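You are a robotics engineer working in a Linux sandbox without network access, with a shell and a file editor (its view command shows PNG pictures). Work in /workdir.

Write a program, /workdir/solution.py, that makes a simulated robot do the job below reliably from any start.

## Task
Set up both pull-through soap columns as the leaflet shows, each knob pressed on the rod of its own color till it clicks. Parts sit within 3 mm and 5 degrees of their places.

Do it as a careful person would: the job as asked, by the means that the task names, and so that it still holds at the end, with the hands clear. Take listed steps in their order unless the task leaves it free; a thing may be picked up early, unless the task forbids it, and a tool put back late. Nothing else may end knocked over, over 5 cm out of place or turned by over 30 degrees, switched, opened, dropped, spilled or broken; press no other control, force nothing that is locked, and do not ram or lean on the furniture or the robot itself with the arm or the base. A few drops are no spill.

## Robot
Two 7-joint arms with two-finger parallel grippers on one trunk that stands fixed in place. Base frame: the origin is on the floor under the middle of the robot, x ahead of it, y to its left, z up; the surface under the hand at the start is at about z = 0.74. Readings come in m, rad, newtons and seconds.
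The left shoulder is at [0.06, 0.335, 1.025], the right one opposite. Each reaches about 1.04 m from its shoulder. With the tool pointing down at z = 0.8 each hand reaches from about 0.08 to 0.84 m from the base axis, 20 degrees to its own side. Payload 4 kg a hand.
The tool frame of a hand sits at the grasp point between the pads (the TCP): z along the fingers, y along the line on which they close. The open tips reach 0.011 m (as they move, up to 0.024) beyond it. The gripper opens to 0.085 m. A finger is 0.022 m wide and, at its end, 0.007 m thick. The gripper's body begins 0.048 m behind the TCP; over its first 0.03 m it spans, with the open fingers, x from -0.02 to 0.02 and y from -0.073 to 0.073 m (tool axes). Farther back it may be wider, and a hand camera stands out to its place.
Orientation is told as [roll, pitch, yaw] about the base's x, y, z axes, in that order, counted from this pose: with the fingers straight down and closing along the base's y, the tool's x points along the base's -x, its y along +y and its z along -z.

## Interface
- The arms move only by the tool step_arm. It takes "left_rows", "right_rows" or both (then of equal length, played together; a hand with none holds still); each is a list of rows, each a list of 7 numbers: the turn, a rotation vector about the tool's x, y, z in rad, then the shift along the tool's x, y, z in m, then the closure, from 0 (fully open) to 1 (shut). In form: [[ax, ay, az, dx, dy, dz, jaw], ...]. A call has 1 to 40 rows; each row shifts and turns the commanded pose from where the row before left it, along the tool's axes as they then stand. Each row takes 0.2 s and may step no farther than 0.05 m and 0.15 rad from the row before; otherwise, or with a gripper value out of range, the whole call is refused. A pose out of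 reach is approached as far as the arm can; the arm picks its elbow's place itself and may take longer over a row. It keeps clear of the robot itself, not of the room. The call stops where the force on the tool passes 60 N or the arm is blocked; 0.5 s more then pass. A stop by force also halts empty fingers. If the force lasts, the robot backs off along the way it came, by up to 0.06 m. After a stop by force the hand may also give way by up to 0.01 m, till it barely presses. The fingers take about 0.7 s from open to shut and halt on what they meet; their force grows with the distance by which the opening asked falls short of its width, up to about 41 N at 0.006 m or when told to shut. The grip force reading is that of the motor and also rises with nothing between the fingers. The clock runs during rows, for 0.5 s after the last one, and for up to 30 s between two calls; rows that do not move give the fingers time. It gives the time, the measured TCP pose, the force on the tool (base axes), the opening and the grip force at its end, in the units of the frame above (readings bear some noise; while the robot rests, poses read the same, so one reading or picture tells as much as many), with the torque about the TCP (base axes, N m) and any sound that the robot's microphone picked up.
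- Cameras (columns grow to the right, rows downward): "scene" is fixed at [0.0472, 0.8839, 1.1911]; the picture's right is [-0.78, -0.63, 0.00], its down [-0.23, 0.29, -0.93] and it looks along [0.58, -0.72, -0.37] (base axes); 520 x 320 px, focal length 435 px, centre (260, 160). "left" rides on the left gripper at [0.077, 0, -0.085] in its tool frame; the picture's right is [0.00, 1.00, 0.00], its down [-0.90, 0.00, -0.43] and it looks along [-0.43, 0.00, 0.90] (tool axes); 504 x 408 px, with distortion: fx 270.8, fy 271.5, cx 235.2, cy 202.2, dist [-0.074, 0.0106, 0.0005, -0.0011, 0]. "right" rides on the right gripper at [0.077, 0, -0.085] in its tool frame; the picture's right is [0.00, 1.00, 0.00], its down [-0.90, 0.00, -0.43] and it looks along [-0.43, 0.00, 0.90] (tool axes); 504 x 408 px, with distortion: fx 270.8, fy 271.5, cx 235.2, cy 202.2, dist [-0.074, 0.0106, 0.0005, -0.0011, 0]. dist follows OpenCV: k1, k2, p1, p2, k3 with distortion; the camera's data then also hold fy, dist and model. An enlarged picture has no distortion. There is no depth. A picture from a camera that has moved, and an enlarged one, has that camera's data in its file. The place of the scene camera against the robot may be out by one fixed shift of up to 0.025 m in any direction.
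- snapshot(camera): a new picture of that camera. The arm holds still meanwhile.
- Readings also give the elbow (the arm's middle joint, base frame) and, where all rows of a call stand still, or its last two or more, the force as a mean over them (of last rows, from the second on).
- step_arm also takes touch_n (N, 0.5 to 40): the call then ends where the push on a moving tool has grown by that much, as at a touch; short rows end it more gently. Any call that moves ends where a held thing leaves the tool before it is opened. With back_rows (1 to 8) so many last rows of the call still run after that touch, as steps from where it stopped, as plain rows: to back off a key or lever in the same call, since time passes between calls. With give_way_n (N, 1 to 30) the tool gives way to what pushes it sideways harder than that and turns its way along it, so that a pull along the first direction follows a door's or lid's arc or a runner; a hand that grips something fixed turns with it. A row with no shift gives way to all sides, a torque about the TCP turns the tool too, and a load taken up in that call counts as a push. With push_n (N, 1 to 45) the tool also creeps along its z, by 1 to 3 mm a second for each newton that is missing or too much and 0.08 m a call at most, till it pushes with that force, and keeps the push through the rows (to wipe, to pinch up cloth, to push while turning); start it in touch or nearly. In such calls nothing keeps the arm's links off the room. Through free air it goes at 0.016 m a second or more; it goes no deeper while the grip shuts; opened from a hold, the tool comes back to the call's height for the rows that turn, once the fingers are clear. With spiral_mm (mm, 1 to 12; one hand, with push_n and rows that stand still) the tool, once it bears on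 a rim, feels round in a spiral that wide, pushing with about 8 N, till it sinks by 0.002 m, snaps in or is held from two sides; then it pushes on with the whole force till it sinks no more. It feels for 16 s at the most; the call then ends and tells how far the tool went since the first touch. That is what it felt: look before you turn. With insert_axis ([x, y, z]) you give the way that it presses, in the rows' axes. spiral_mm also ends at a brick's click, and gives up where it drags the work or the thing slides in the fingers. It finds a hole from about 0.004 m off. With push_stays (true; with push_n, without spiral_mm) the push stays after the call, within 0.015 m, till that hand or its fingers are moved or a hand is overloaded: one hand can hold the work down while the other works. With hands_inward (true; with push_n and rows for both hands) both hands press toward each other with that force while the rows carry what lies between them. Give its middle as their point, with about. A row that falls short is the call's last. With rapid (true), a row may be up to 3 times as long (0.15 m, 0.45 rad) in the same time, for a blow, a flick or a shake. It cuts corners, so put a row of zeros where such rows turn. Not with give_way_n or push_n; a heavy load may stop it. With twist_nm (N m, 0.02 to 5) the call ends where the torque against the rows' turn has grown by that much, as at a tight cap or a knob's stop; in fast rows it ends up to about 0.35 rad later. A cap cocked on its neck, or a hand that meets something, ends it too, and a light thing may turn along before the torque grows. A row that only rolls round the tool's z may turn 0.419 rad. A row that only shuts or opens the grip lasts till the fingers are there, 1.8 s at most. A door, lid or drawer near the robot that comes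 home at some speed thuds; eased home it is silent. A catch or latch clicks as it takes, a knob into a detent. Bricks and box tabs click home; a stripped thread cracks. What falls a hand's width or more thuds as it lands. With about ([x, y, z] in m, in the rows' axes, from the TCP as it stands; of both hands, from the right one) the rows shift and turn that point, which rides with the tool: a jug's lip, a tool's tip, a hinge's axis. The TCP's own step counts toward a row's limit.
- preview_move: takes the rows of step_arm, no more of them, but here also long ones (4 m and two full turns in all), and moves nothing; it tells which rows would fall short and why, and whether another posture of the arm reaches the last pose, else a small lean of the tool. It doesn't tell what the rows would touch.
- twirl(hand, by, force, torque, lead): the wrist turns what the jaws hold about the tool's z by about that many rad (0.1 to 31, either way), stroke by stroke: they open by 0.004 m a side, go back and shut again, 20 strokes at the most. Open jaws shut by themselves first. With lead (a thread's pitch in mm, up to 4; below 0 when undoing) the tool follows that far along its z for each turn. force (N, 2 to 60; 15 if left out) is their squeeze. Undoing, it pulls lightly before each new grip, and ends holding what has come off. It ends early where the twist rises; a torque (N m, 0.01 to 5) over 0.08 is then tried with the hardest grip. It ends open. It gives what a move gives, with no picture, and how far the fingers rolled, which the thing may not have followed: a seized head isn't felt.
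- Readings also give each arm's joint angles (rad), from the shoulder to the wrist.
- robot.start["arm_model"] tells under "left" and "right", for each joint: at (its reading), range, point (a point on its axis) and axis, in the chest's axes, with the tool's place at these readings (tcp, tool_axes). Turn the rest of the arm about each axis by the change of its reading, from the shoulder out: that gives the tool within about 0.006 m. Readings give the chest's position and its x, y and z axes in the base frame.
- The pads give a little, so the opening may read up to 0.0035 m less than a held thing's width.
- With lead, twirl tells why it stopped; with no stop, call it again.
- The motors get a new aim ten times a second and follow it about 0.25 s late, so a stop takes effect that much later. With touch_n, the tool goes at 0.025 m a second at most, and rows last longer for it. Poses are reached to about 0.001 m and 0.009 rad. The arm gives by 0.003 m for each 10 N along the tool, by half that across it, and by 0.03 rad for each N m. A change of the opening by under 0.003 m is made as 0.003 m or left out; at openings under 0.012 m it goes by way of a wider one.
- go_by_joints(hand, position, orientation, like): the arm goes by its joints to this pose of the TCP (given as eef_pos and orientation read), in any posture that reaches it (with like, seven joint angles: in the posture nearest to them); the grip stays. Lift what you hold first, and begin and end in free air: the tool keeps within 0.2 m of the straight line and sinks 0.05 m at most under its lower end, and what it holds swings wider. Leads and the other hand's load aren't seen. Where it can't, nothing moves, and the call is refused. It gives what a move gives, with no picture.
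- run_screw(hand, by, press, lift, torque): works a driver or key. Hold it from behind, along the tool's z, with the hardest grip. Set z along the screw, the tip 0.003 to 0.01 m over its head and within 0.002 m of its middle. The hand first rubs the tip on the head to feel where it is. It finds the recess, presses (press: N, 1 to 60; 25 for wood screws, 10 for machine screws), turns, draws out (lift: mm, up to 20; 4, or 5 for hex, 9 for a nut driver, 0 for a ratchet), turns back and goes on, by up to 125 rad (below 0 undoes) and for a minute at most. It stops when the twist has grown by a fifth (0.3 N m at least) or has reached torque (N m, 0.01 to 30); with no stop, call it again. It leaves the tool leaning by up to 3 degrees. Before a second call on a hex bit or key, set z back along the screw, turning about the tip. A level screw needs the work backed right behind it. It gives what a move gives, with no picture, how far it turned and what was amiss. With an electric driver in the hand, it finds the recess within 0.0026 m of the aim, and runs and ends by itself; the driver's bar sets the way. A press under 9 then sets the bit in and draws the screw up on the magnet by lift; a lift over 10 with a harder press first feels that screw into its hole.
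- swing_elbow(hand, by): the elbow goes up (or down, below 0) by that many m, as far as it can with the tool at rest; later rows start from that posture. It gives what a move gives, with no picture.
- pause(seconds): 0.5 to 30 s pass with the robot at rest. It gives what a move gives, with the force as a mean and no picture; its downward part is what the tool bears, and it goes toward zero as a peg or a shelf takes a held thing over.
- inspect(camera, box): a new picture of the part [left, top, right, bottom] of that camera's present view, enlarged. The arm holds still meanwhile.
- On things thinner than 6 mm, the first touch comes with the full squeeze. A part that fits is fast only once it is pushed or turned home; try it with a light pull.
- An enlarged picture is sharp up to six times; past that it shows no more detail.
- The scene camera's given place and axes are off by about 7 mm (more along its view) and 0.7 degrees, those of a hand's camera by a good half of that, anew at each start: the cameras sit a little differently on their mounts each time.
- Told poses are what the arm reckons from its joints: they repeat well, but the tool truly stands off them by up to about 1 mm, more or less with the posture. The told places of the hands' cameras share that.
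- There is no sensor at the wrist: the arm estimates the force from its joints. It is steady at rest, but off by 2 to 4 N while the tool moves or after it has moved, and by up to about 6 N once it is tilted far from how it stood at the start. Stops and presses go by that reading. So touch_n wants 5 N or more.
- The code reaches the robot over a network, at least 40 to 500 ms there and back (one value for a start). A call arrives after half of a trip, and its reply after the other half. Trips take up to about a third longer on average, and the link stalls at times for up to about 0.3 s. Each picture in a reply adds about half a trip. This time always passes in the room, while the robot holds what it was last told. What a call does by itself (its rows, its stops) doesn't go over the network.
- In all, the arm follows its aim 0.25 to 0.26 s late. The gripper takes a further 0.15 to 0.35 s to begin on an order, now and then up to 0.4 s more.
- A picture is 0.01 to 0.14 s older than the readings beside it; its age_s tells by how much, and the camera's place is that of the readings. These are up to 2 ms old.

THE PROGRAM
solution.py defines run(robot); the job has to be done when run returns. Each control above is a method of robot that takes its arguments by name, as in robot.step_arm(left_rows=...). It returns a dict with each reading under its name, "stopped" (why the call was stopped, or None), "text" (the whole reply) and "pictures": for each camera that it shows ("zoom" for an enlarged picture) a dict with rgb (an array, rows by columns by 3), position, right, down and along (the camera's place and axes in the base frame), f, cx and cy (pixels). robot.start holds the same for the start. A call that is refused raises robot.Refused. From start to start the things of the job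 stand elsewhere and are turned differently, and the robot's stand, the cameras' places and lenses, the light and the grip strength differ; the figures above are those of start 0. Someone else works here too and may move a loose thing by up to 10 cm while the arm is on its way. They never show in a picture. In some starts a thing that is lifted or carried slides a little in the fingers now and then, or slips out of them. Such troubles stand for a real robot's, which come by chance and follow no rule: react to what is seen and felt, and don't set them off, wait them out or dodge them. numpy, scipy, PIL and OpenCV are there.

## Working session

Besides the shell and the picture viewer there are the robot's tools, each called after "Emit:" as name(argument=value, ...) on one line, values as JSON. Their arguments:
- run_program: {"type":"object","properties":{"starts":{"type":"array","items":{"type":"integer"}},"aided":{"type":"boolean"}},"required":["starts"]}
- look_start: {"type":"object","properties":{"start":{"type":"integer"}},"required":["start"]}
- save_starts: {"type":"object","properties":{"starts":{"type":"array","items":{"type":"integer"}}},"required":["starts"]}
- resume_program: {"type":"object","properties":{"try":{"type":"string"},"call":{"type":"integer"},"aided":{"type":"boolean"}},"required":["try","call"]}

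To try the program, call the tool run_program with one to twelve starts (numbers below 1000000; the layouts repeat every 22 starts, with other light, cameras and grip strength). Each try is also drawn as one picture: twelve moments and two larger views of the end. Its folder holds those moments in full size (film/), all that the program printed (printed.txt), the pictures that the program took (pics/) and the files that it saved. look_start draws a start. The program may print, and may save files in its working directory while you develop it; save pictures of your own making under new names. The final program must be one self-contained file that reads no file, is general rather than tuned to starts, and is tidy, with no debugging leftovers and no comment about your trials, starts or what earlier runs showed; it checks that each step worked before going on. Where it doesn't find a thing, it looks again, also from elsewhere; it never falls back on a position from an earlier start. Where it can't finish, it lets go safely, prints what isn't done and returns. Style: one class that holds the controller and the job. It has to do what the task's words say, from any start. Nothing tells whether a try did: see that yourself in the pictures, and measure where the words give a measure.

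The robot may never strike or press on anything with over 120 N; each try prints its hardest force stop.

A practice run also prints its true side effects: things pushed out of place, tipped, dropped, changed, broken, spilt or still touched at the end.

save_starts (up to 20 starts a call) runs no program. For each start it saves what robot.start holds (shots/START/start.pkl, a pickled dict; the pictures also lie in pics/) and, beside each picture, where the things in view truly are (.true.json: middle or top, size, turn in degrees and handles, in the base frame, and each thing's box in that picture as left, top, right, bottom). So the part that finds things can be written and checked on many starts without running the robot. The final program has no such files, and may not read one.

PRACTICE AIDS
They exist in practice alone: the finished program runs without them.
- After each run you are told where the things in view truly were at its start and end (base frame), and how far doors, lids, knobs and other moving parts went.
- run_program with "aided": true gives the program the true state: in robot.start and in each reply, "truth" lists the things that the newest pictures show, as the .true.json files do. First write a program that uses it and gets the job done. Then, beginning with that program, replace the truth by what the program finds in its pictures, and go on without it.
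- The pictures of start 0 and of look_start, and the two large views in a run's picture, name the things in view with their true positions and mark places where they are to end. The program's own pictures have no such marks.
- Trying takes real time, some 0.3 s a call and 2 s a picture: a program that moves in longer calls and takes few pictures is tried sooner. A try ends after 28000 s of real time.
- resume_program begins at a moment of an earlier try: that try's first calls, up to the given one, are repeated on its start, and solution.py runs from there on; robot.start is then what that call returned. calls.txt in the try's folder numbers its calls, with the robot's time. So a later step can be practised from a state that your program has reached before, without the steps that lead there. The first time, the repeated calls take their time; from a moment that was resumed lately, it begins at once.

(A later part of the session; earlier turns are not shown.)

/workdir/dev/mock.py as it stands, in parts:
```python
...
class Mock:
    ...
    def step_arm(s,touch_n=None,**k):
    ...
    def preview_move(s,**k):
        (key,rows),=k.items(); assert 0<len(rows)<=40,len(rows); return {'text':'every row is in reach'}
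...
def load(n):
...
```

Emit:
run_program(starts=[15,16,4,9,11,12,13,14], aided=true)

```text
start 15: the program ran to its end; ended at 602 s after 405 calls; force stops 0; side effects: none; picture: runs/014_start15/film.png
truly, at the start (base frame, m): column stand middle [0.584, 0.021, 0.777], turned -164.0 degrees; double ring yoke middle [0.716, 0.34, 0.75], turned 6.0 degrees; end cup middle [0.415, 0.292, 0.756], turned 3.0 degrees; column tube middle [0.554, 0.422, 0.79], turned 97.0 degrees; pink disc rod middle [0.62, 0.195, 0.809], turned 71.0 degrees; spoked rod guide middle [0.399, 0.392, 0.753], turned 40.0 degrees; end cup middle [0.447, -0.155, 0.756], turned -129.0 degrees; column tube middle [0.669, -0.189, 0.791], turned -124.0 degrees; teal disc rod middle [0.576, -0.252, 0.809], turned -88.0 degrees; spoked rod guide middle [0.413, -0.258, 0.753], turned 41.0 degrees; pink knob middle [0.687, -0.386, 0.752], turned -22.0 degrees; teal knob middle [0.632, -0.284, 0.757], turned -180.0 degrees; right column parts board middle [0.568, -0.229, 0.746], turned -101.0 degrees; left column parts board middle [0.552, 0.301, 0.746], turned -88.0 degrees
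truly, at the end (base frame, m): column stand middle [0.584, 0.021, 0.777], turned -164.0 degrees; double ring yoke middle [0.583, 0.022, 0.81], turned 16.0 degrees; end cup middle [0.646, 0.039, 0.767], turned -12.0 degrees; column tube middle [0.646, 0.039, 0.806], turned 97.0 degrees; pink disc rod middle [0.646, 0.038, 0.824], turned 72.0 degrees; spoked rod guide middle [0.646, 0.039, 0.852], turned 38.0 degrees; end cup middle [0.523, 0.004, 0.767], turned -126.0 degrees; column tube middle [0.522, 0.004, 0.806], turned -129.0 degrees; teal disc rod middle [0.522, 0.005, 0.824], turned -88.0 degrees; spoked rod guide middle [0.522, 0.005, 0.852], turned 42.0 degrees; pink knob middle [0.646, 0.038, 0.888], turned 102.0 degrees; teal knob middle [0.522, 0.005, 0.888], turned -180.0 degrees; left column parts board middle [0.552, 0.301, 0.746], turned -88.0 degrees; right column parts board middle [0.568, -0.229, 0.746], turned -101.0 degrees
Mishap: the tube stuck 25 mm above its seat.
Both columns are set up.

start 16: the program ran to its end; ended at 605 s after 380 calls; force stops 0; side effects: none; picture: runs/014_start16/film.png
truly, at the start (base frame, m): column stand middle [0.648, -0.025, 0.777], turned 154.0 degrees; double ring yoke middle [0.726, 0.207, 0.75], turned -78.0 degrees; end cup middle [0.439, 0.263, 0.756], turned 73.0 degrees; column tube middle [0.589, 0.427, 0.791], turned 70.0 degrees; pink disc rod middle [0.682, 0.396, 0.809], turned 35.0 degrees; spoked rod guide middle [0.434, 0.42, 0.753], turned 169.0 degrees; end cup middle [0.504, -0.241, 0.756], turned 88.0 degrees; column tube middle [0.68, -0.362, 0.791], turned -67.0 degrees; teal disc rod middle [0.64, -0.263, 0.809], turned -131.0 degrees; spoked rod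 guide middle [0.462, -0.374, 0.753], turned 41.0 degrees; pink knob middle [0.539, -0.144, 0.752], turned 156.0 degrees; teal knob middle [0.566, -0.286, 0.757], turned 162.0 degrees; right column parts board middle [0.595, -0.282, 0.746], turned -97.0 degrees; left column parts board middle [0.576, 0.324, 0.746], turned -92.0 degrees
truly, at the end (base frame, m): column stand middle [0.648, -0.025, 0.777], turned 154.0 degrees; double ring yoke middle [0.649, -0.025, 0.81], turned -26.0 degrees; end cup middle [0.591, 0.003, 0.767], turned 88.0 degrees; column tube middle [0.592, 0.002, 0.806], turned 70.0 degrees; pink disc rod middle [0.592, 0.001, 0.824], turned 35.0 degrees; spoked rod guide middle [0.592, 0.002, 0.852], turned 168.0 degrees; end cup middle [0.705, -0.053, 0.767], turned 88.0 degrees; column tube middle [0.706, -0.053, 0.806], turned -52.0 degrees; teal disc rod middle [0.707, -0.052, 0.824], turned -131.0 degrees; spoked rod guide middle [0.706, -0.052, 0.852], turned 71.0 degrees; pink knob middle [0.592, 0.001, 0.888], turned -180.0 degrees; teal knob middle [0.707, -0.052, 0.888], turned 177.0 degrees; left column parts board middle [0.576, 0.324, 0.746], turned -92.0 degrees; right column parts board middle [0.595, -0.282, 0.746], turned -97.0 degrees
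Both columns are set up.

start 4: the program ran to its end; ended at 515 s after 344 calls; force stops 0; side effects: none; picture: runs/014_start4/film.png
truly, at the start (base frame, m): column stand middle [0.546, -0.089, 0.777], turned -78.0 degrees; double ring yoke middle [0.582, 0.155, 0.75], turned 89.0 degrees; end cup middle [0.482, 0.209, 0.756], turned 65.0 degrees; column tube middle [0.437, 0.319, 0.789], turned 162.0 degrees; pink disc rod middle [0.453, 0.092, 0.809], turned -16.0 degrees; spoked rod guide middle [0.286, 0.266, 0.753], turned 85.0 degrees; end cup middle [0.393, -0.299, 0.756], turned -2.0 degrees; column tube middle [0.467, -0.384, 0.791], turned 147.0 degrees; teal disc rod middle [0.505, -0.271, 0.809], turned -128.0 degrees; spoked rod guide middle [0.32, -0.468, 0.753], turned 58.0 degrees; pink knob middle [0.493, -0.455, 0.757], turned -74.0 degrees; teal knob middle [0.419, -0.492, 0.754], turned -157.0 degrees; right column parts board middle [0.463, -0.375, 0.746], turned -93.0 degrees; left column parts board middle [0.425, 0.195, 0.746], turned -96.0 degrees
truly, at the end (base frame, m): column stand middle [0.546, -0.088, 0.777], turned -78.0 degrees; double ring yoke middle [0.546, -0.088, 0.81], turned 102.0 degrees; end cup middle [0.533, -0.026, 0.767], turned 65.0 degrees; column tube middle [0.533, -0.026, 0.806], turned 161.0 degrees; pink disc rod middle [0.533, -0.026, 0.824], turned -16.0 degrees; spoked rod guide middle [0.533, -0.026, 0.852], turned 86.0 degrees; end cup middle [0.56, -0.15, 0.767], turned -2.0 degrees; column tube middle [0.56, -0.15, 0.806], turned 147.0 degrees; teal disc rod middle [0.56, -0.149, 0.824], turned -127.0 degrees; spoked rod guide middle [0.56, -0.149, 0.852], turned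 58.0 degrees; pink knob middle [0.533, -0.026, 0.888], turned -73.0 degrees; teal knob middle [0.56, -0.149, 0.888], turned -155.0 degrees; right column parts board middle [0.463, -0.375, 0.746], turned -93.0 degrees; left column parts board middle [0.425, 0.195, 0.746], turned -96.0 degrees
Both columns are set up.

start 9: the program ran to its end; ended at 544 s after 336 calls; force stops 0; side effects: none; picture: runs/014_start9/film.png
truly, at the start (base frame, m): column stand middle [0.542, -0.052, 0.777], turned 11.0 degrees; double ring yoke middle [0.611, 0.363, 0.75], turned 38.0 degrees; end cup middle [0.384, 0.219, 0.756], turned 69.0 degrees; column tube middle [0.437, 0.413, 0.791], turned -26.0 degrees; pink disc rod middle [0.589, 0.242, 0.809], turned -3.0 degrees; spoked rod guide middle [0.339, 0.314, 0.753], turned 97.0 degrees; end cup middle [0.411, -0.309, 0.756], turned -167.0 degrees; column tube middle [0.631, -0.361, 0.791], turned -21.0 degrees; teal disc rod middle [0.606, -0.269, 0.809], turned 9.0 degrees; spoked rod guide middle [0.508, -0.382, 0.753], turned 41.0 degrees; pink knob middle [0.524, -0.301, 0.757], turned 20.0 degrees; teal knob middle [0.606, -0.177, 0.757], turned -97.0 degrees; right column parts board middle [0.507, -0.289, 0.746], turned -77.0 degrees; left column parts board middle [0.464, 0.312, 0.746], turned -84.0 degrees
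truly, at the end (base frame, m): column stand middle [0.542, -0.052, 0.777], turned 11.0 degrees; double ring yoke middle [0.542, -0.052, 0.81], turned 11.0 degrees; end cup middle [0.605, -0.04, 0.767], turned 69.0 degrees; column tube middle [0.605, -0.04, 0.806], turned -25.0 degrees; pink disc rod middle [0.605, -0.039, 0.824], turned -3.0 degrees; spoked rod guide middle [0.605, -0.039, 0.852], turned 96.0 degrees; end cup middle [0.479, -0.064, 0.767], turned -137.0 degrees; column tube middle [0.479, -0.063, 0.806], turned -21.0 degrees; teal disc rod middle [0.478, -0.062, 0.824], turned 8.0 degrees; spoked rod guide middle [0.478, -0.062, 0.852], turned 41.0 degrees; pink knob middle [0.605, -0.039, 0.888], turned 19.0 degrees; teal knob middle [0.478, -0.062, 0.888], turned -98.0 degrees; left column parts board middle [0.464, 0.312, 0.746], turned -84.0 degrees; right column parts board middle [0.508, -0.289, 0.746], turned -77.0 degrees
Both columns are set up.

start 11: the program ran to its end; ended at 595 s after 456 calls; force stops 0; side effects: none; picture: runs/014_start11/film.png
truly, at the start (base frame, m): column stand middle [0.578, -0.062, 0.777], turned -27.0 degrees; double ring yoke middle [0.692, 0.21, 0.75], turned -100.0 degrees; end cup middle [0.388, 0.273, 0.755], turned -177.0 degrees; column tube middle [0.596, 0.365, 0.791], turned 15.0 degrees; pink disc rod middle [0.593, 0.208, 0.809], turned -65.0 degrees; spoked rod guide middle [0.473, 0.293, 0.753], turned 167.0 degrees; end cup middle [0.697, -0.341, 0.756], turned 123.0 degrees; column tube middle [0.575, -0.44, 0.789], turned -123.0 degrees; teal disc rod middle [0.432, -0.293, 0.809], turned 123.0 degrees; spoked rod guide middle [0.407, -0.375, 0.753],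 turned -114.0 degrees; pink knob middle [0.615, -0.265, 0.757], turned 66.0 degrees; teal knob middle [0.621, -0.34, 0.757], turned 76.0 degrees; left column parts board middle [0.557, 0.301, 0.746], turned -100.0 degrees; right column parts board middle [0.556, -0.316, 0.746], turned -92.0 degrees
truly, at the end (base frame, m): column stand middle [0.578, -0.062, 0.777], turned -27.0 degrees; double ring yoke middle [0.578, -0.062, 0.81], turned -27.0 degrees; end cup middle [0.521, -0.033, 0.767], turned -169.0 degrees; column tube middle [0.521, -0.034, 0.806], turned 16.0 degrees; pink disc rod middle [0.521, -0.034, 0.824], turned -65.0 degrees; spoked rod guide middle [0.521, -0.033, 0.852], turned 168.0 degrees; end cup middle [0.636, -0.091, 0.767], turned 138.0 degrees; column tube middle [0.636, -0.091, 0.806], turned -164.0 degrees; teal disc rod middle [0.637, -0.092, 0.824], turned 108.0 degrees; spoked rod guide middle [0.636, -0.091, 0.852], turned -117.0 degrees; pink knob middle [0.521, -0.034, 0.888], turned 67.0 degrees; right column parts board middle [0.556, -0.316, 0.746], turned -92.0 degrees; left column parts board middle [0.557, 0.301, 0.746], turned -100.0 degrees
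Mishap: the right hand was stopped: the pose is out of reach.
Mishap: the right hand was stopped: the pose is out of reach.
Mishap: the right hand was stopped: the pose is out of reach.
Both columns are set up.

start 12: the program ran to its end; ended at 512 s after 384 calls; force stops 0; side effects: none; picture: runs/014_start12/film.png
truly, at the start (base frame, m): column stand middle [0.511, 0.105, 0.777], turned 106.0 degrees; double ring yoke middle [0.579, 0.501, 0.75], turned 82.0 degrees; end cup middle [0.323, 0.324, 0.756], turned 23.0 degrees; column tube middle [0.381, 0.51, 0.79], turned -24.0 degrees; pink disc rod middle [0.401, 0.377, 0.809], turned 147.0 degrees; spoked rod guide middle [0.306, 0.447, 0.753], turned -175.0 degrees; end cup middle [0.31, -0.052, 0.756], turned -120.0 degrees; column tube middle [0.478, -0.282, 0.791], turned -154.0 degrees; teal disc rod middle [0.486, -0.136, 0.809], turned 138.0 degrees; spoked rod guide middle [0.351, -0.228, 0.753], turned -5.0 degrees; pink knob middle [0.454, -0.051, 0.755], turned 17.0 degrees; teal knob middle [0.593, -0.172, 0.755], turned -63.0 degrees; right column parts board middle [0.43, -0.168, 0.746], turned -95.0 degrees; left column parts board middle [0.466, 0.401, 0.746], turned -82.0 degrees; column mould leaflet middle [0.83, 0.085, 0.873], turned -84.0 degrees
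truly, at the end (base frame, m): column stand middle [0.511, 0.105, 0.777], turned 106.0 degrees; double ring yoke middle [0.511, 0.105, 0.81], turned 106.0 degrees; end cup middle [0.494, 0.167, 0.767], turned 23.0 degrees; column tube middle [0.493, 0.166, 0.806], turned -25.0 degrees; pink disc rod middle [0.493, 0.166, 0.824], turned 148.0 degrees; spoked rod guide middle [0.493, 0.166, 0.852], turned -158.0 degrees; end cup middle [0.528, 0.044, 0.767], turned -120.0 degrees; column tube middle [0.528, 0.044, 0.806], turned -153.0 degrees; teal disc rod middle [0.528, 0.045, 0.824], turned 139.0 degrees; spoked rod guide middle [0.528, 0.044, 0.852], turned -5.0 degrees; pink knob middle [0.493, 0.166, 0.888], turned 18.0 degrees; teal knob middle [0.528, 0.045, 0.888], turned -57.0 degrees; left column parts board middle [0.466, 0.401, 0.746], turned -82.0 degrees; right column parts board middle [0.43, -0.168, 0.746], turned -95.0 degrees; thumb nut middle [0.518, -0.718, 0.746], turned -90.0 degrees
Mishap: the guide slipped out of the left hand.
Both columns are set up.

start 13: the program ran to its end; ended at 488 s after 343 calls; force stops 0; side effects: none; picture: runs/014_start13/film.png
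truly, at the start (base frame, m): column stand middle [0.583, -0.012, 0.777], turned 75.0 degrees; double ring yoke middle [0.639, 0.373, 0.75], turned -168.0 degrees; end cup middle [0.421, 0.283, 0.756], turned -13.0 degrees; column tube middle [0.465, 0.42, 0.791], turned -88.0 degrees; pink disc rod middle [0.496, 0.292, 0.809], turned -83.0 degrees; spoked rod guide middle [0.384, 0.379, 0.753], turned -83.0 degrees; end cup middle [0.34, -0.259, 0.756], turned -51.0 degrees; column tube middle [0.565, -0.387, 0.791], turned 59.0 degrees; teal disc rod middle [0.605, -0.183, 0.809], turned 87.0 degrees; spoked rod guide middle [0.337, -0.348, 0.753], turned -165.0 degrees; pink knob middle [0.645, -0.381, 0.757], turned -8.0 degrees; teal knob middle [0.561, -0.279, 0.757], turned 137.0 degrees; right column parts board middle [0.494, -0.284, 0.746], turned -88.0 degrees; left column parts board middle [0.489, 0.342, 0.746], turned -83.0 degrees
truly, at the end (base frame, m): column stand middle [0.583, -0.012, 0.777], turned 75.0 degrees; double ring yoke middle [0.583, -0.011, 0.81], turned -105.0 degrees; end cup middle [0.6, 0.05, 0.767], turned 3.0 degrees; column tube middle [0.6, 0.05, 0.806], turned -88.0 degrees; pink disc rod middle [0.601, 0.05, 0.824], turned -83.0 degrees; spoked rod guide middle [0.6, 0.05, 0.852], turned -83.0 degrees; end cup middle [0.566, -0.073, 0.767], turned -51.0 degrees; column tube middle [0.566, -0.072, 0.806], turned 59.0 degrees; teal disc rod middle [0.566, -0.071, 0.824], turned 86.0 degrees; spoked rod guide middle [0.566, -0.071, 0.852], turned 149.0 degrees; pink knob middle [0.601, 0.05, 0.888], turned -8.0 degrees; teal knob middle [0.566, -0.071, 0.888], turned 135.0 degrees; left column parts board middle [0.489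, 0.342, 0.746], turned -83.0 degrees; right column parts board middle [0.494, -0.284, 0.746], turned -88.0 degrees
Both columns are set up.

start 14: the program ran to its end; ended at 449 s after 334 calls; force stops 0; side effects: none; picture: runs/014_start14/film.png
truly, at the start (base frame, m): column stand middle [0.562, -0.011, 0.777], turned 115.0 degrees; double ring yoke middle [0.647, 0.291, 0.75], turned -94.0 degrees; end cup middle [0.337, 0.37, 0.754], turned -11.0 degrees; column tube middle [0.515, 0.365, 0.791], turned 178.0 degrees; pink disc rod middle [0.482, 0.206, 0.809], turned 59.0 degrees; spoked rod guide middle [0.434, 0.346, 0.753], turned 30.0 degrees; end cup middle [0.362, -0.233, 0.756], turned 25.0 degrees; column tube middle [0.484, -0.392, 0.791], turned 174.0 degrees; teal disc rod middle [0.566, -0.302, 0.809], turned -85.0 degrees; spoked rod guide middle [0.36, -0.364, 0.753], turned 162.0 degrees; pink knob middle [0.649, -0.378, 0.757], turned -149.0 degrees; teal knob middle [0.568, -0.356, 0.757], turned 98.0 degrees; right column parts board middle [0.489, -0.3, 0.746], turned -85.0 degrees; left column parts board middle [0.512, 0.302, 0.746], turned -83.0 degrees
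truly, at the end (base frame, m): column stand middle [0.562, -0.011, 0.777], turned 115.0 degrees; double ring yoke middle [0.562, -0.012, 0.81], turned -65.0 degrees; end cup middle [0.536, 0.046, 0.767], turned 35.0 degrees; column tube middle [0.535, 0.046, 0.806], turned 178.0 degrees; pink disc rod middle [0.535, 0.047, 0.824], turned 57.0 degrees; spoked rod guide middle [0.535, 0.047, 0.852], turned 30.0 degrees; end cup middle [0.589, -0.069, 0.767], turned 25.0 degrees; column tube middle [0.589, -0.069, 0.806], turned 174.0 degrees; teal disc rod middle [0.589, -0.068, 0.824], turned -83.0 degrees; spoked rod guide middle [0.59, -0.069, 0.852], turned 163.0 degrees; pink knob middle [0.535, 0.047, 0.888], turned -156.0 degrees; teal knob middle [0.589, -0.068, 0.888], turned 106.0 degrees; right column parts board middle [0.489, -0.3, 0.746], turned -85.0 degrees; left column parts board middle [0.512, 0.302, 0.746], turned -83.0 degrees
Both columns are set up.
```

```bash
cd /workdir; grep -n -B9 -A2 "TROUBLE" runs/014_start11/log.txt | cut -c1-190 | head -60; echo; grep -n -B12 -A12 "TROUBLE" runs/014_start15/log.txt | cut -c1-190; ls runs/014_start11/film
```

```text
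86- 147.4 release cup rel [-64.0, -0.2, 17.5] t0.2 h175.5
87- 147.4   TRUTH end cup [0.635, -0.091, 0.767] 0
88- 147.4   #83 r n1  [637.0, -91.6, 783.9] F [-3.0, 0.2, -1.2] w 71.2 j [1.1, 1.3, 1.5, 1.6]
89- 148.6   #84 r n4  [636.6, -91.6, 839.2] F [-2.5, 1.4, -0.5] w 71.2 j [1.1, 1.3, 1.6, 1.6]
90- 150.2   fit[126] locate_stand stand m0.72 rel [0.0, 0.0, -0.5] t0.1 h-0.0
91- 150.2   fit[128] confirm cup m0.64 rel [-64.2, -0.3, 16.9] t0.1 h0.0
92- 150.2 confirm cup OK [0.2s ev129]
93- 150.2 === advance cup orange 1 real 291
94- 150.2   #87 r n19  [637.7, -94.5, 894.1] F [-0.1, 0.2, 1.5] w 85.3 j [1.0, 1.2, 1.6, 1.6]
95: 152.6 TROUBLE RuntimeError('the right hand was stopped: the pose is out of reach')
96- 152.6   #88 r n3  [636.6, -95.4, 917.1] F [-0.5, 1.6, 0.0] w 85.3 j [1.0, 1.3, 1.7, 1.6]
97- 153.8 === advance cup orange 1 real 294
98- 153.8   #89 r n17  [636.9, -96.2, 925.1] F [0.3, 2.4, 0.5] w 85.3 j [1.0, 1.3, 1.7, 1.7]
99: 154.7 TROUBLE RuntimeError('the right hand was stopped: the pose is out of reach')
100- 154.7   #90 r n1  [637.1, -96.3, 929.1] F [-1.2, -1.0, -2.2] w 85.3 j [1.0, 1.3, 1.7, 1.7]
101- 155.5 === advance cup orange 1 real 297
--
352- 453.4   #333 r n7 {'touch_n': 8} [411.2, -377.0, 772.3] F [-1.8, 1.6, -0.8] w 73.3 j [2.0, 1.2, 1.3, 1.4]
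353- 455.4   #334 r n1  [411.1, -377.0, 772.3] F [-1.6, 1.4, -0.5] w 55.6 j [2.0, 1.2, 1.3, 1.4]
354- 457.4   #335 r n3  [411.2, -377.6, 797.2] F [-1.0, 2.3, -0.5] w 55.6 j [2.0, 1.1, 1.3, 1.4]
355- 458.8   #336 r n16  [666.6, -127.3, 930.7] F [-3.0, 2.2, -1.1] w 55.6 j [0.7, 1.0, 1.8, 1.7]
356- 462.7   fit[305] locate_stand stand m0.73 rel [-2.4, -1.2, -0.7] t0.1 h-0.2
357- 462.7 measure_load guide m0.72 in tool [2.6, 2.0, -26.1] t13.7 h0.0 ERR [2, 0, 0] tilt 2 [0.1s ev307]
358- 462.7   fit[307] entries rod top m0.81 rel [-65.4, -0.5, 21.5] t0.0 h-0.0
359- 462.7   fit[308] entries tube m0.78 rel [-64.9, -0.4, 21.4] t0.2 h0.0
360- 462.7   #341 r n3  [661.3, -122.1, 930.4] F [-1.1, 0.1, -2.0] w 55.6 j [0.7, 1.0, 1.8, 1.6]
361: 464.8 TROUBLE RuntimeError('the right hand was stopped: the pose is out of reach')
362- 464.8 === advance guide white -1 real 846
363- 464.8   #342 r n2  [662.3, -121.9, 929.8] F [-1.7, 0.6, -1.6] w 55.6 j [0.7, 1.1, 1.8, 1.6]

155- 232.3   fit[124] locate_stand stand m0.90 rel [0.3, -0.5, -0.4] t0.2 h0.2
156- 232.3 measure_load tube m0.76 in tool [0.3, -0.1, -87.5] t0.4 h0.0 ERR [1, 1, 0] tilt 0 [0.1s ev126]
157- 232.3   fit[126] entries yoke m0.89 rel [0.4, -0.2, 65.9] t0.7 h0.1
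158- 232.3   #148 l n2  [648.1, 41.1, 917.2] F [0.4, -1.2, -1.9] w 51.2 j [0.7, -0.5, 1.5, -0.5]
159- 234.2   #149 l n3  [647.4, 41.2, 906.8] F [1.2, -1.4, -0.4] w 51.2 j [0.8, -0.5, 1.5, -0.5]
160- 235.5   TRUTH double ring yoke [0.585, 0.023, 0.82] 22
161- 235.5   #150 l n32 {'touch_n': 8} [649.9, 41.5, 878.2] F [2.4, -1.5, 0.9] w 51.2 j [0.8, -0.6, 1.4, -0.5] stopped in row 14 (left hand): the force on the tool changed by as much as was 
162- 239.0   #151 l n27 {'touch_n': 12} [650.0, 41.7, 876.0] F [1.2, 0.6, -0.9] w 51.2 j [0.8, -0.6, 1.4, -0.5] stopped in row 12 (left hand): the force on the tool changed by as much as was
163- 242.1   TRUTH double ring yoke [0.587, 0.023, 0.822] 28
164- 242.1   #152 l n25 {'touch_n': 16} [652.3, 41.9, 873.3] F [0.1, 0.4, 0.2] w 51.2 j [0.9, -0.5, 1.4, -0.5] stopped in row 14 (left hand): the force on the tool changed by as much as was 
165- 245.6   TRUTH double ring yoke [0.583, 0.021, 0.845] 1
166- 245.6   #153 l n6  [651.7, 42.8, 916.6] F [-0.2, -1.1, -5.3] w 51.2 j [0.8, -0.5, 1.5, -0.5]
167: 247.6 TROUBLE RuntimeError('the tube stuck 25 mm above its seat')
168- 247.6 === advance tube None 1 real 478
169- 247.6   TRUTH double ring yoke [0.577, 0.02, 0.846] 1
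170- 247.6   #154 l n2  [646.7, 41.3, 916.9] F [1.1, -1.7, -3.1] w 51.2 j [0.8, -0.5, 1.5, -0.5]
171- 248.6   fit[127] locate_stand stand m0.89 rel [-0.3, 0.1, 0.6] t0.0 h-0.1
172- 248.6 measure_load tube m0.66 in tool [9.6, -0.9, -85.9] t8.4 h-0.0 ERR [1, 2, 1] tilt 9 [0.1s ev129]
173- 248.6   fit[129] entries yoke m0.26 rel [2.0, -1.8, 65.4] t0.3 h0.6
174- 248.6   TRUTH double ring yoke [0.584, 0.022, 0.837] 9
175- 248.6   #158 l n3  [642.3, 40.5, 917.6] F [1.1, -1.7, -2.9] w 51.2 j [1.0, -0.5, 1.2, -0.5]
176- 250.8   TRUTH double ring yoke [0.585, 0.021, 0.825] 9
177- 250.8   #159 l n3  [643.4, 39.3, 905.3] F [-0.4, -0.2, -1.3] w 51.2 j [1.0, -0.5, 1.2, -0.5]
178- 252.1   #160 l n32 {'touch_n': 8} [643.8, 40.1, 847.6] F [2.8, -0.7, 0.7] w 51.2 j [1.1, -0.5, 1.1, -0.5] stopped in row 32 (left hand): the force on the tool changed by as much as was 
179- 259.1 release tube rel [64.9, 0.3, 21.3] t0.3 h-179.5
00_0s.png
01_22s.png
02_52s.png
03_78s.png
04_139s.png
05_176s.png
06_222s.png
07_277s.png
08_348s.png
09_408s.png
10_504s.png
11_595s.png
```

View /workdir/runs/014_start11/film.png

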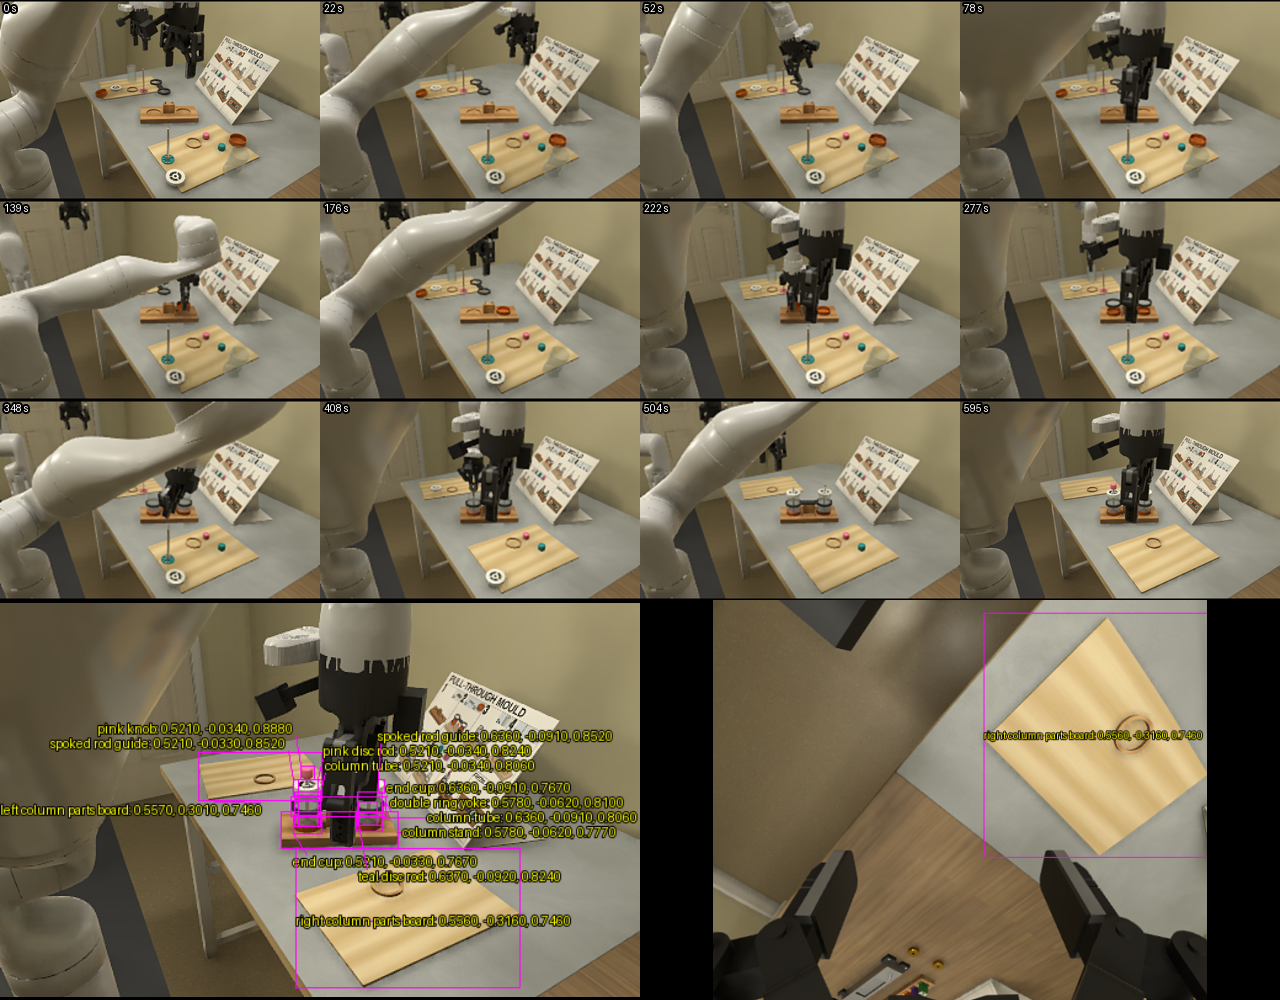

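```bash
cd /workdir && grep "teal knob" runs/014_start11/log.txt | tail -1; sed -n 84,92p runs/014_start11/calls.txt | cut -c1-260; sed -n 70,86p runs/014_start11/log.txt | cut -c1-150;  sed -n 101,106p runs/014_start11/log.txt | cut -c1-150; python - <<'E'
import pickle,numpy as np
d=pickle.load(open('shots/0/start.pkl','rb'))
m=d['arm_model']['right']
for j in (m if isinstance(m,list) else m['joints']): print(j)
print({k:v for k,v in m.items() if k!='joints'} if isinstance(m,dict) else '')
E
grep -h "release tube" runs/01[2-4]*/log.txt | awk '{print $5,$6,$7,$8}' | tr '\n' ' '
```

```text
 550.5   TRUTH teal knob [0.637, -0.092, 0.888] 0
84 150.2 s step_arm
85 150.3 s inspect
86 150.7 s inspect
87 152.6 s step_arm
88 153.8 s step_arm
89 154.7 s step_arm
90 155.5 s step_arm
91 159.6 s step_arm
92 162.1 s step_arm
 118.7   #65 r n6  [699.7, -341.1, 930.8] F [-2.4, -0.6, 2.1] w 76.4 j [0.9, 1.2, 1.7, 1.9]
 123.6 measure cup m0.75 [699.2, -341.4, 745.9] t0.1 h0.0 ERR [2, 0, 0] tilt 0 [0.2s ev93]
 123.6 plan cup right cost 0.03 lean 0 open 76 roll 0.8->0.9 seat [0.2s ev93]
 123.6   #69 r n5  [699.2, -341.3, 807.0] F [-0.5, 1.2, -0.1] w 76.4 j [1.0, 1.3, 1.5, 1.8]
 126.5 measure cup m0.71 [699.3, -341.3, 746.0] t0.1 h0.0 ERR [2, 0, 0] tilt 0 [0.8s ev103]
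 126.5 plan cup right cost 0.03 lean 0 open 76 roll 0.8->0.9 seat [0.5s ev103]
 126.5   #73 r n2  [699.1, -341.6, 795.4] F [-1.5, 2.0, 0.9] w 75.9 j [1.0, 1.3, 1.5, 1.8]
 129.6   #74 r n6 {'touch_n': 8} [699.4, -341.3, 774.4] F [-1.8, 1.3, -1.2] w 75.9 j [1.1, 1.3, 1.5, 1.8]
 131.4   #75 r n1  [699.3, -341.7, 774.9] F [-1.7, 1.3, -1.2] w 58.0 j [1.1, 1.3, 1.5, 1.8]
 133.4   #76 r n3  [699.5, -340.9, 800.1] F [-2.0, 1.8, -0.7] w 58.0 j [1.0, 1.3, 1.5, 1.8]
 134.6   #77 r n18  [635.2, -91.0, 809.5] F [-2.2, 1.6, -1.8] w 58.0 j [1.1, 1.3, 1.5, 1.6]
 139.0   fit[103] locate_stand stand m0.62 rel [-2.1, -1.0, 0.1] t0.0 h-0.1
 139.0 measure_load cup m0.57 in tool [-0.4, 1.1, -25.9] t0.4 h-0.0 ERR [3, 0, 1] tilt 0 [1.0s ev126]
 139.0   #80 r n8  [637.2, -91.8, 806.3] F [-2.5, -0.4, -0.7] w 58.0 j [1.1, 1.3, 1.5, 1.6]
 142.8   #81 r n3  [637.4, -92.2, 795.4] F [-1.5, -0.3, 0.1] w 58.0 j [1.1, 1.3, 1.5, 1.6]
 144.0   #82 r n13 {'touch_n': 8} [637.0, -91.7, 784.0] F [-3.3, -0.1, -0.5] w 58.0 j [1.1, 1.3, 1.5, 1.6] stopped in row 13 (right hand): the force o
 147.4 release cup rel [-64.0, -0.2, 17.5] t0.2 h175.5
 155.5 === advance cup orange 1 real 297
 155.5   #91 r n17  [348.7, -448.8, 1049.3] F [-2.4, 2.9, -2.4] w 85.3 j [1.9, 0.8, 1.8, 1.6]
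 159.6   #92 l n9  [455.2, 194.2, 1029.9] F [-0.8, 0.4, 0.8] w 85.3 j [1.6, 0.0, 1.3, 2.7]
 162.1   #96 l n7  [655.3, 215.0, 1029.7] F [-0.6, 0.6, 0.3] w 85.3 j [0.8, -0.0, 1.6, 2.8]
 164.9   #100 l n9  [644.6, 415.6, 1030.8] F [0.2, 0.0, 0.2] w 85.3 j [0.9, -0.1, 1.6, 2.8]
 168.1   #104 l n8  [414.5, 405.1, 1029.6] F [1.4, -1.4, 0.4] w 85.3 j [1.8, -0.0, 1.2, 2.8]
[64.6, 0.2, 21.0] t0.1 [-63.7, 0.3, 20.3] t0.0 [64.1, -0.1, 21.0] t0.3 [-64.0, -0.8, 21.3] t0.1 [64.3, -0.1, 21.0] t0.1 [-63.8, 0.2, 17.6] t0.0 [63.6, 0.0, 21.5] t0.1 [-64.6, -1.0, 21.7] t0.2 [63.5, -0.2, 20.4] t0.2 [-64.3, -0.4, 19.8] t0.1 [64.3, -0.6, 21.0] t0.2 [-63.8, 0.2, 19.6] t0.3 [64.4, 0.1, 22.7] t0.1 [-63.6, 0.2, 20.3] t0.2 [63.9, -0.8, 21.7] t0.3 [-63.9, -0.4, 21.0] t0.2 [63.4, -0.2, 20.4] t0.2 [-64.0, -0.6, 19.3] t0.1 [63.9, 0.7, 21.1] t0.3 [-65.0, -0.9, 20.4] t0.3 [63.9, 0.1, 21.2] t0.3 [-64.6, 0.5, 21.1] t0.1 [63.4, -0.3, 21.6] t0.2 [-64.8, 0.4, 21.4] t0.2 [64.4, -0.1, 20.8] t0.3 [-64.4, 0.2, 20.5] t0.0 [63.1, 0.5, 20.6] t0.3 [-63.2, -0.2, 20.6] t0.2 [63.8, -0.0, 21.5] t0.1 [-64.6, -0.1, 21.1] t0.2 [64.9, 0.3, 21.3] t0.3 [-64.3, 0.3, 20.5] t0.3 [63.9, -0.5, 21.0] t0.2 [-63.4, -1.3, 21.2] t0.0 [64.1, -0.0, 21.2] t0.2 [-63.8, 0.8, 20.4] t0.2 [63.9, 1.0, 21.0] t0.4 [-63.9, 0.1, 20.8] t0.3 Traceback (most recent call last):
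  File "<stdin>", line 4, in <module>
KeyError: 'joints'
```

```bash
cd /workdir && python - <<'E'
import pickle,numpy as np
d=pickle.load(open('shots/0/start.pkl','rb'))
m=d['arm_model']['right']
print(m.keys())
for k,v in m.items():
    if isinstance(v,dict) and 'range' in v: print(k,v['range'])
    elif isinstance(v,list) and isinstance(v[0],dict): print([x.get('range') for x in v])
E
cat > solution.py <<'E'
import numpy as np
def run(robot):
    r=robot.start; print(r['right_joint angles'],r['right_elbow'],r['right_eef_pos'])
    rows=[[0,0,0,0,0,-0.03,0.0]]*4
    print(robot.preview_move(right_rows=rows)['text'])
    r=robot.step_arm(right_rows=rows)
    print([l for l in r['text'].split('\n') if not l.startswith(('left','chest','right_wr','right_gr','right_wi'))],r['stopped'])
    r=robot.step_arm(right_rows=rows[:1])
    print([l for l in r['text'].split('\n') if not l.startswith(('left','chest','right_wr','right_gr','right_wi'))],r['stopped'])
E
```

```text
dict_keys(['at', 'range', 'point', 'axis', 'slides', 'tcp', 'tool_axes'])
```

Emit:
resume_program(try="014_start11", call=84)

```text
start 11: the program ran to its end; ended at 153 s after 3 calls; force stops 0; side effects: none; picture: runs/015_start11/film.png
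truly, at the start (base frame, m): column stand middle [0.578, -0.062, 0.777], turned -27.0 degrees; double ring yoke middle [0.692, 0.21, 0.75], turned -100.0 degrees; end cup middle [0.388, 0.273, 0.755], turned -177.0 degrees; column tube middle [0.596, 0.365, 0.791], turned 15.0 degrees; pink disc rod middle [0.593, 0.208, 0.809], turned -65.0 degrees; spoked rod guide middle [0.473, 0.293, 0.753], turned 167.0 degrees; end cup middle [0.697, -0.341, 0.756], turned 123.0 degrees; column tube middle [0.575, -0.44, 0.789], turned -123.0 degrees; teal disc rod middle [0.432, -0.293, 0.809], turned 123.0 degrees; spoked rod guide middle [0.407, -0.375, 0.753], turned -114.0 degrees; pink knob middle [0.615, -0.265, 0.757], turned 66.0 degrees; teal knob middle [0.621, -0.34, 0.757], turned 76.0 degrees; left column parts board middle [0.557, 0.301, 0.746], turned -100.0 degrees; right column parts board middle [0.556, -0.316, 0.746], turned -92.0 degrees
truly, at the end (base frame, m): column stand middle [0.578, -0.062, 0.777], turned -27.0 degrees; double ring yoke middle [0.692, 0.21, 0.75], turned -100.0 degrees; end cup middle [0.388, 0.273, 0.755], turned -177.0 degrees; column tube middle [0.596, 0.365, 0.791], turned 15.0 degrees; pink disc rod middle [0.593, 0.208, 0.809], turned -65.0 degrees; spoked rod guide middle [0.473, 0.293, 0.753], turned 167.0 degrees; end cup middle [0.635, -0.091, 0.767], turned 138.0 degrees; column tube middle [0.575, -0.44, 0.789], turned -123.0 degrees; teal disc rod middle [0.432, -0.293, 0.809], turned 123.0 degrees; spoked rod guide middle [0.407, -0.375, 0.753], turned -114.0 degrees; pink knob middle [0.615, -0.265, 0.757], turned 66.0 degrees; teal knob middle [0.621, -0.34, 0.757], turned 76.0 degrees; right column parts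 board middle [0.556, -0.316, 0.746], turned -92.0 degrees; column mould leaflet middle [0.922, -0.071, 0.873], turned -107.0 degrees; left column parts board middle [0.557, 0.301, 0.746], turned -100.0 degrees
[3.051, -1.29, 1.738, 1.101, 1.255, 1.552, 1.616] [0.4619, -0.3539, 1.1478] [0.6366, -0.0917, 0.8392]
right hand would fall short: row 2, 3, 4 (row 2: joint 1 at its end (1 is at the shoulder); short by 0.006 m and 0.0 rad; another posture of the arm reaches the last pose)
['clock: 151.9', 'right_eef_pos: [0.637, -0.0934, 0.8924]', 'right_orientation: [0.005, -0.003, -0.548]', 'right_joint angles: [3.061, -1.239, 1.667, 1.031, 1.239, 1.656, 1.644]', 'right_elbow: [0.4549, -0.3501, 1.1678]', 'right hand out of reach, approached as far as the arm can: row 2 (row 2: joint 1 at its end (1 is at the shoulder); short by 0.006 m and 0.0 rad)', "right joints allow a turn about the tool's z of: [4.712, -1.396]"] None
['clock: 153.3', 'right_eef_pos: [0.6359, -0.0953, 0.9227]', 'right_orientation: [0.014, -0.011, -0.55]', 'right_joint angles: [3.061, -1.237, 1.559, 1.011, 1.302, 1.74, 1.637]', 'right_elbow: [0.4549, -0.3501, 1.1678]', "right joints allow a turn about the tool's z of: [0.0, 0.0]"] None
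```

```bash
cd /workdir && python - <<'E'
import pickle,numpy as np
d=pickle.load(open('shots/0/start.pkl','rb'))
for h in ('left','right'):
    m=d['arm_model'][h]; print(h,np.round(m['range'],2).tolist()); print(np.round(m['axis'],2).tolist()[:3], np.round(m['point'],3).tolist()[:4])
for n in range(22):
    try: d=pickle.load(open(f'shots/{n}/start.pkl','rb'))
    except Exception: continue
    print(n,np.round(d['left_joint angles'],1).tolist(),np.round(d['right_joint angles'],1).tolist())
E
for r in runs/01[34]_*; do echo -n "$r: "; grep -o "#[0-9]* [lr] .* j \[[^]]*\]" $r/log.txt | python -c "
import sys,re
m={'l':[],'r':[]}
for l in sys.stdin: m[l.split()[1]].append(eval(l[l.rindex('['):])[1])
print({k:(min(v),max(v)) for k,v in m.items()})"; done
```

```text
left [[-3.05, 3.05], [-2.2, 2.2], [-3.05, 3.05], [0.03, 2.53], [-3.05, 3.05], [-2.04, 2.04], [-3.05, 3.05]]
[[0.0, 0.0, -1.0], [-0.01, 1.0, 0.0], [0.33, 0.0, 0.94]] [[0.06, 0.33, -0.128], [0.06, 0.335, 0.0], [0.129, 0.342, 0.199], [0.194, 0.338, 0.399]]
right [[-3.05, 3.05], [-2.2, 2.2], [-3.05, 3.05], [0.03, 2.53], [-3.05, 3.05], [-2.04, 2.04], [-3.05, 3.05]]
[[0.0, 0.0, 1.0], [0.22, 0.97, 0.0], [-0.51, 0.12, -0.85]] [[0.06, -0.33, -0.128], [0.059, -0.335, 0.0], [0.166, -0.366, 0.179], [0.27, -0.386, 0.36]]
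0 [-0.0, 0.3, -0.7, 1.5, 0.2, 1.4, 2.5] [-0.2, 0.6, -0.9, 1.4, 0.4, 1.4, 2.5]
1 [-0.1, 0.6, -0.8, 1.4, 0.4, 1.3, 2.5] [0.5, 0.4, 0.9, 1.5, -0.3, 1.4, -2.7]
2 [0.0, 0.2, -0.4, 1.5, 0.1, 1.4, 2.7] [-0.2, 0.3, -0.9, 1.4, 0.3, 1.5, 2.5]
3 [-0.1, 0.5, -0.7, 1.3, 0.4, 1.4, 2.5] [-0.5, 0.7, -1.2, 1.4, 0.6, 1.5, 2.5]
4 [0.3, 0.4, -0.4, 1.3, 0.1, 1.5, 2.5] [0.5, 0.4, 1.2, 1.5, -0.4, 1.5, -2.5]
5 [0.4, 0.4, -0.3, 1.3, 0.1, 1.4, 2.5] [0.2, 0.6, 0.9, 1.3, -0.4, 1.4, -2.5]
6 [-0.4, 0.6, -0.7, 1.4, 0.4, 1.3, 2.8] [-0.1, 0.6, -0.7, 1.4, 0.4, 1.3, 2.5]
7 [0.1, 0.6, -0.5, 1.3, 0.3, 1.3, 2.5] [-0.6, 0.5, -1.3, 1.4, 0.5, 1.6, 2.5]
8 [-0.4, 0.4, -0.8, 1.4, 0.3, 1.5, 2.7] [-0.1, 0.6, -0.8, 1.4, 0.4, 1.3, 2.5]
9 [-0.0, 0.6, -0.7, 1.3, 0.4, 1.4, 2.5] [-0.6, 0.6, -1.0, 1.5, 0.5, 1.3, 2.7]
10 [0.4, 0.4, -0.4, 1.5, 0.2, 1.3, 2.2] [0.7, 0.6, 1.4, 1.6, -0.6, 1.5, -2.4]
11 [0.2, 0.6, -0.5, 1.2, 0.3, 1.4, 2.5] [2.1, -0.7, 1.3, 1.6, 0.7, 1.7, 2.4]
12 [2.4, -0.8, 1.4, 1.5, 0.8, 1.7, 2.2] [0.1, 0.6, -0.5, 1.3, 0.3, 1.3, 2.5]
13 [0.1, 0.4, -0.6, 1.4, 0.2, 1.4, 2.4] [-0.6, 0.6, -1.3, 1.6, 0.6, 1.4, 2.4]
14 [0.1, 0.3, -0.5, 1.5, 0.2, 1.4, 2.5] [-0.8, 0.5, -1.4, 1.4, 0.5, 1.6, 2.6]
15 [-0.2, 0.4, -0.5, 1.6, 0.2, 1.2, 2.8] [-0.4, 0.6, -0.9, 1.5, 0.5, 1.3, 2.6]
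16 [-0.0, 0.6, -0.7, 1.3, 0.4, 1.4, 2.4] [-0.6, 0.6, -1.2, 1.5, 0.5, 1.4, 2.5]
17 [0.3, 0.6, -0.5, 0.9, 0.3, 1.6, 2.4] [0.6, 0.3, 1.0, 1.7, -0.3, 1.3, -2.7]
18 [-0.0, 0.2, -0.5, 1.5, 0.1, 1.5, 2.6] [-0.5, 0.4, -1.3, 1.5, 0.4, 1.5, 2.4]
19 [0.2, 0.6, -0.6, 1.2, 0.3, 1.4, 2.5] [0.6, 0.5, 1.2, 1.5, -0.5, 1.5, -2.6]
20 [-0.0, 0.3, -0.7, 1.5, 0.2, 1.4, 2.5] [-0.4, 0.5, -1.0, 1.5, 0.5, 1.4, 2.5]
21 [0.3, 0.4, -0.4, 1.3, 0.1, 1.5, 2.5] [0.3, 0.6, 1.0, 1.4, -0.5, 1.4, -2.5]
runs/013_start10: {'l': (-0.4, 0.4), 'r': (-1.0, -0.0)}
runs/013_start15: {'l': (-0.3, 0.8), 'r': (0.0, 0.9)}
runs/013_start16: {'l': (0.0, 1.1), 'r': (-0.1, 0.7)}
runs/013_start19: {'l': (-0.1, 0.5), 'r': (-0.3, 0.2)}
runs/013_start3: {'l': (-0.4, 0.6), 'r': (0.0, 0.7)}
runs/013_start4: {'l': (-0.6, 0.5), 'r': (-0.5, 0.4)}
runs/013_start6: {'l': (-0.2, 0.5), 'r': (-0.3, 0.6)}
runs/013_start9: {'l': (-0.1, 0.6), 'r': (-0.6, 1.4)}
runs/014_start11: {'l': (-0.1, 0.7), 'r': (0.5, 1.3)}
runs/014_start12: {'l': (0.5, 1.4), 'r': (-0.1, 0.5)}
runs/014_start13: {'l': (-0.8, 0.4), 'r': (-0.3, 0.7)}
runs/014_start14: {'l': (-0.5, 0.4), 'r': (-0.0, 0.7)}
runs/014_start15: {'l': (-0.9, 0.4), 'r': (-0.8, 0.6)}
runs/014_start16: {'l': (-0.1, 0.6), 'r': (-0.1, 1.3)}
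runs/014_start4: {'l': (-0.5, 0.4), 'r': (-0.7, -0.0)}
runs/014_start9: {'l': (-0.2, 0.6), 'r': (-0.1, 0.6)}
```

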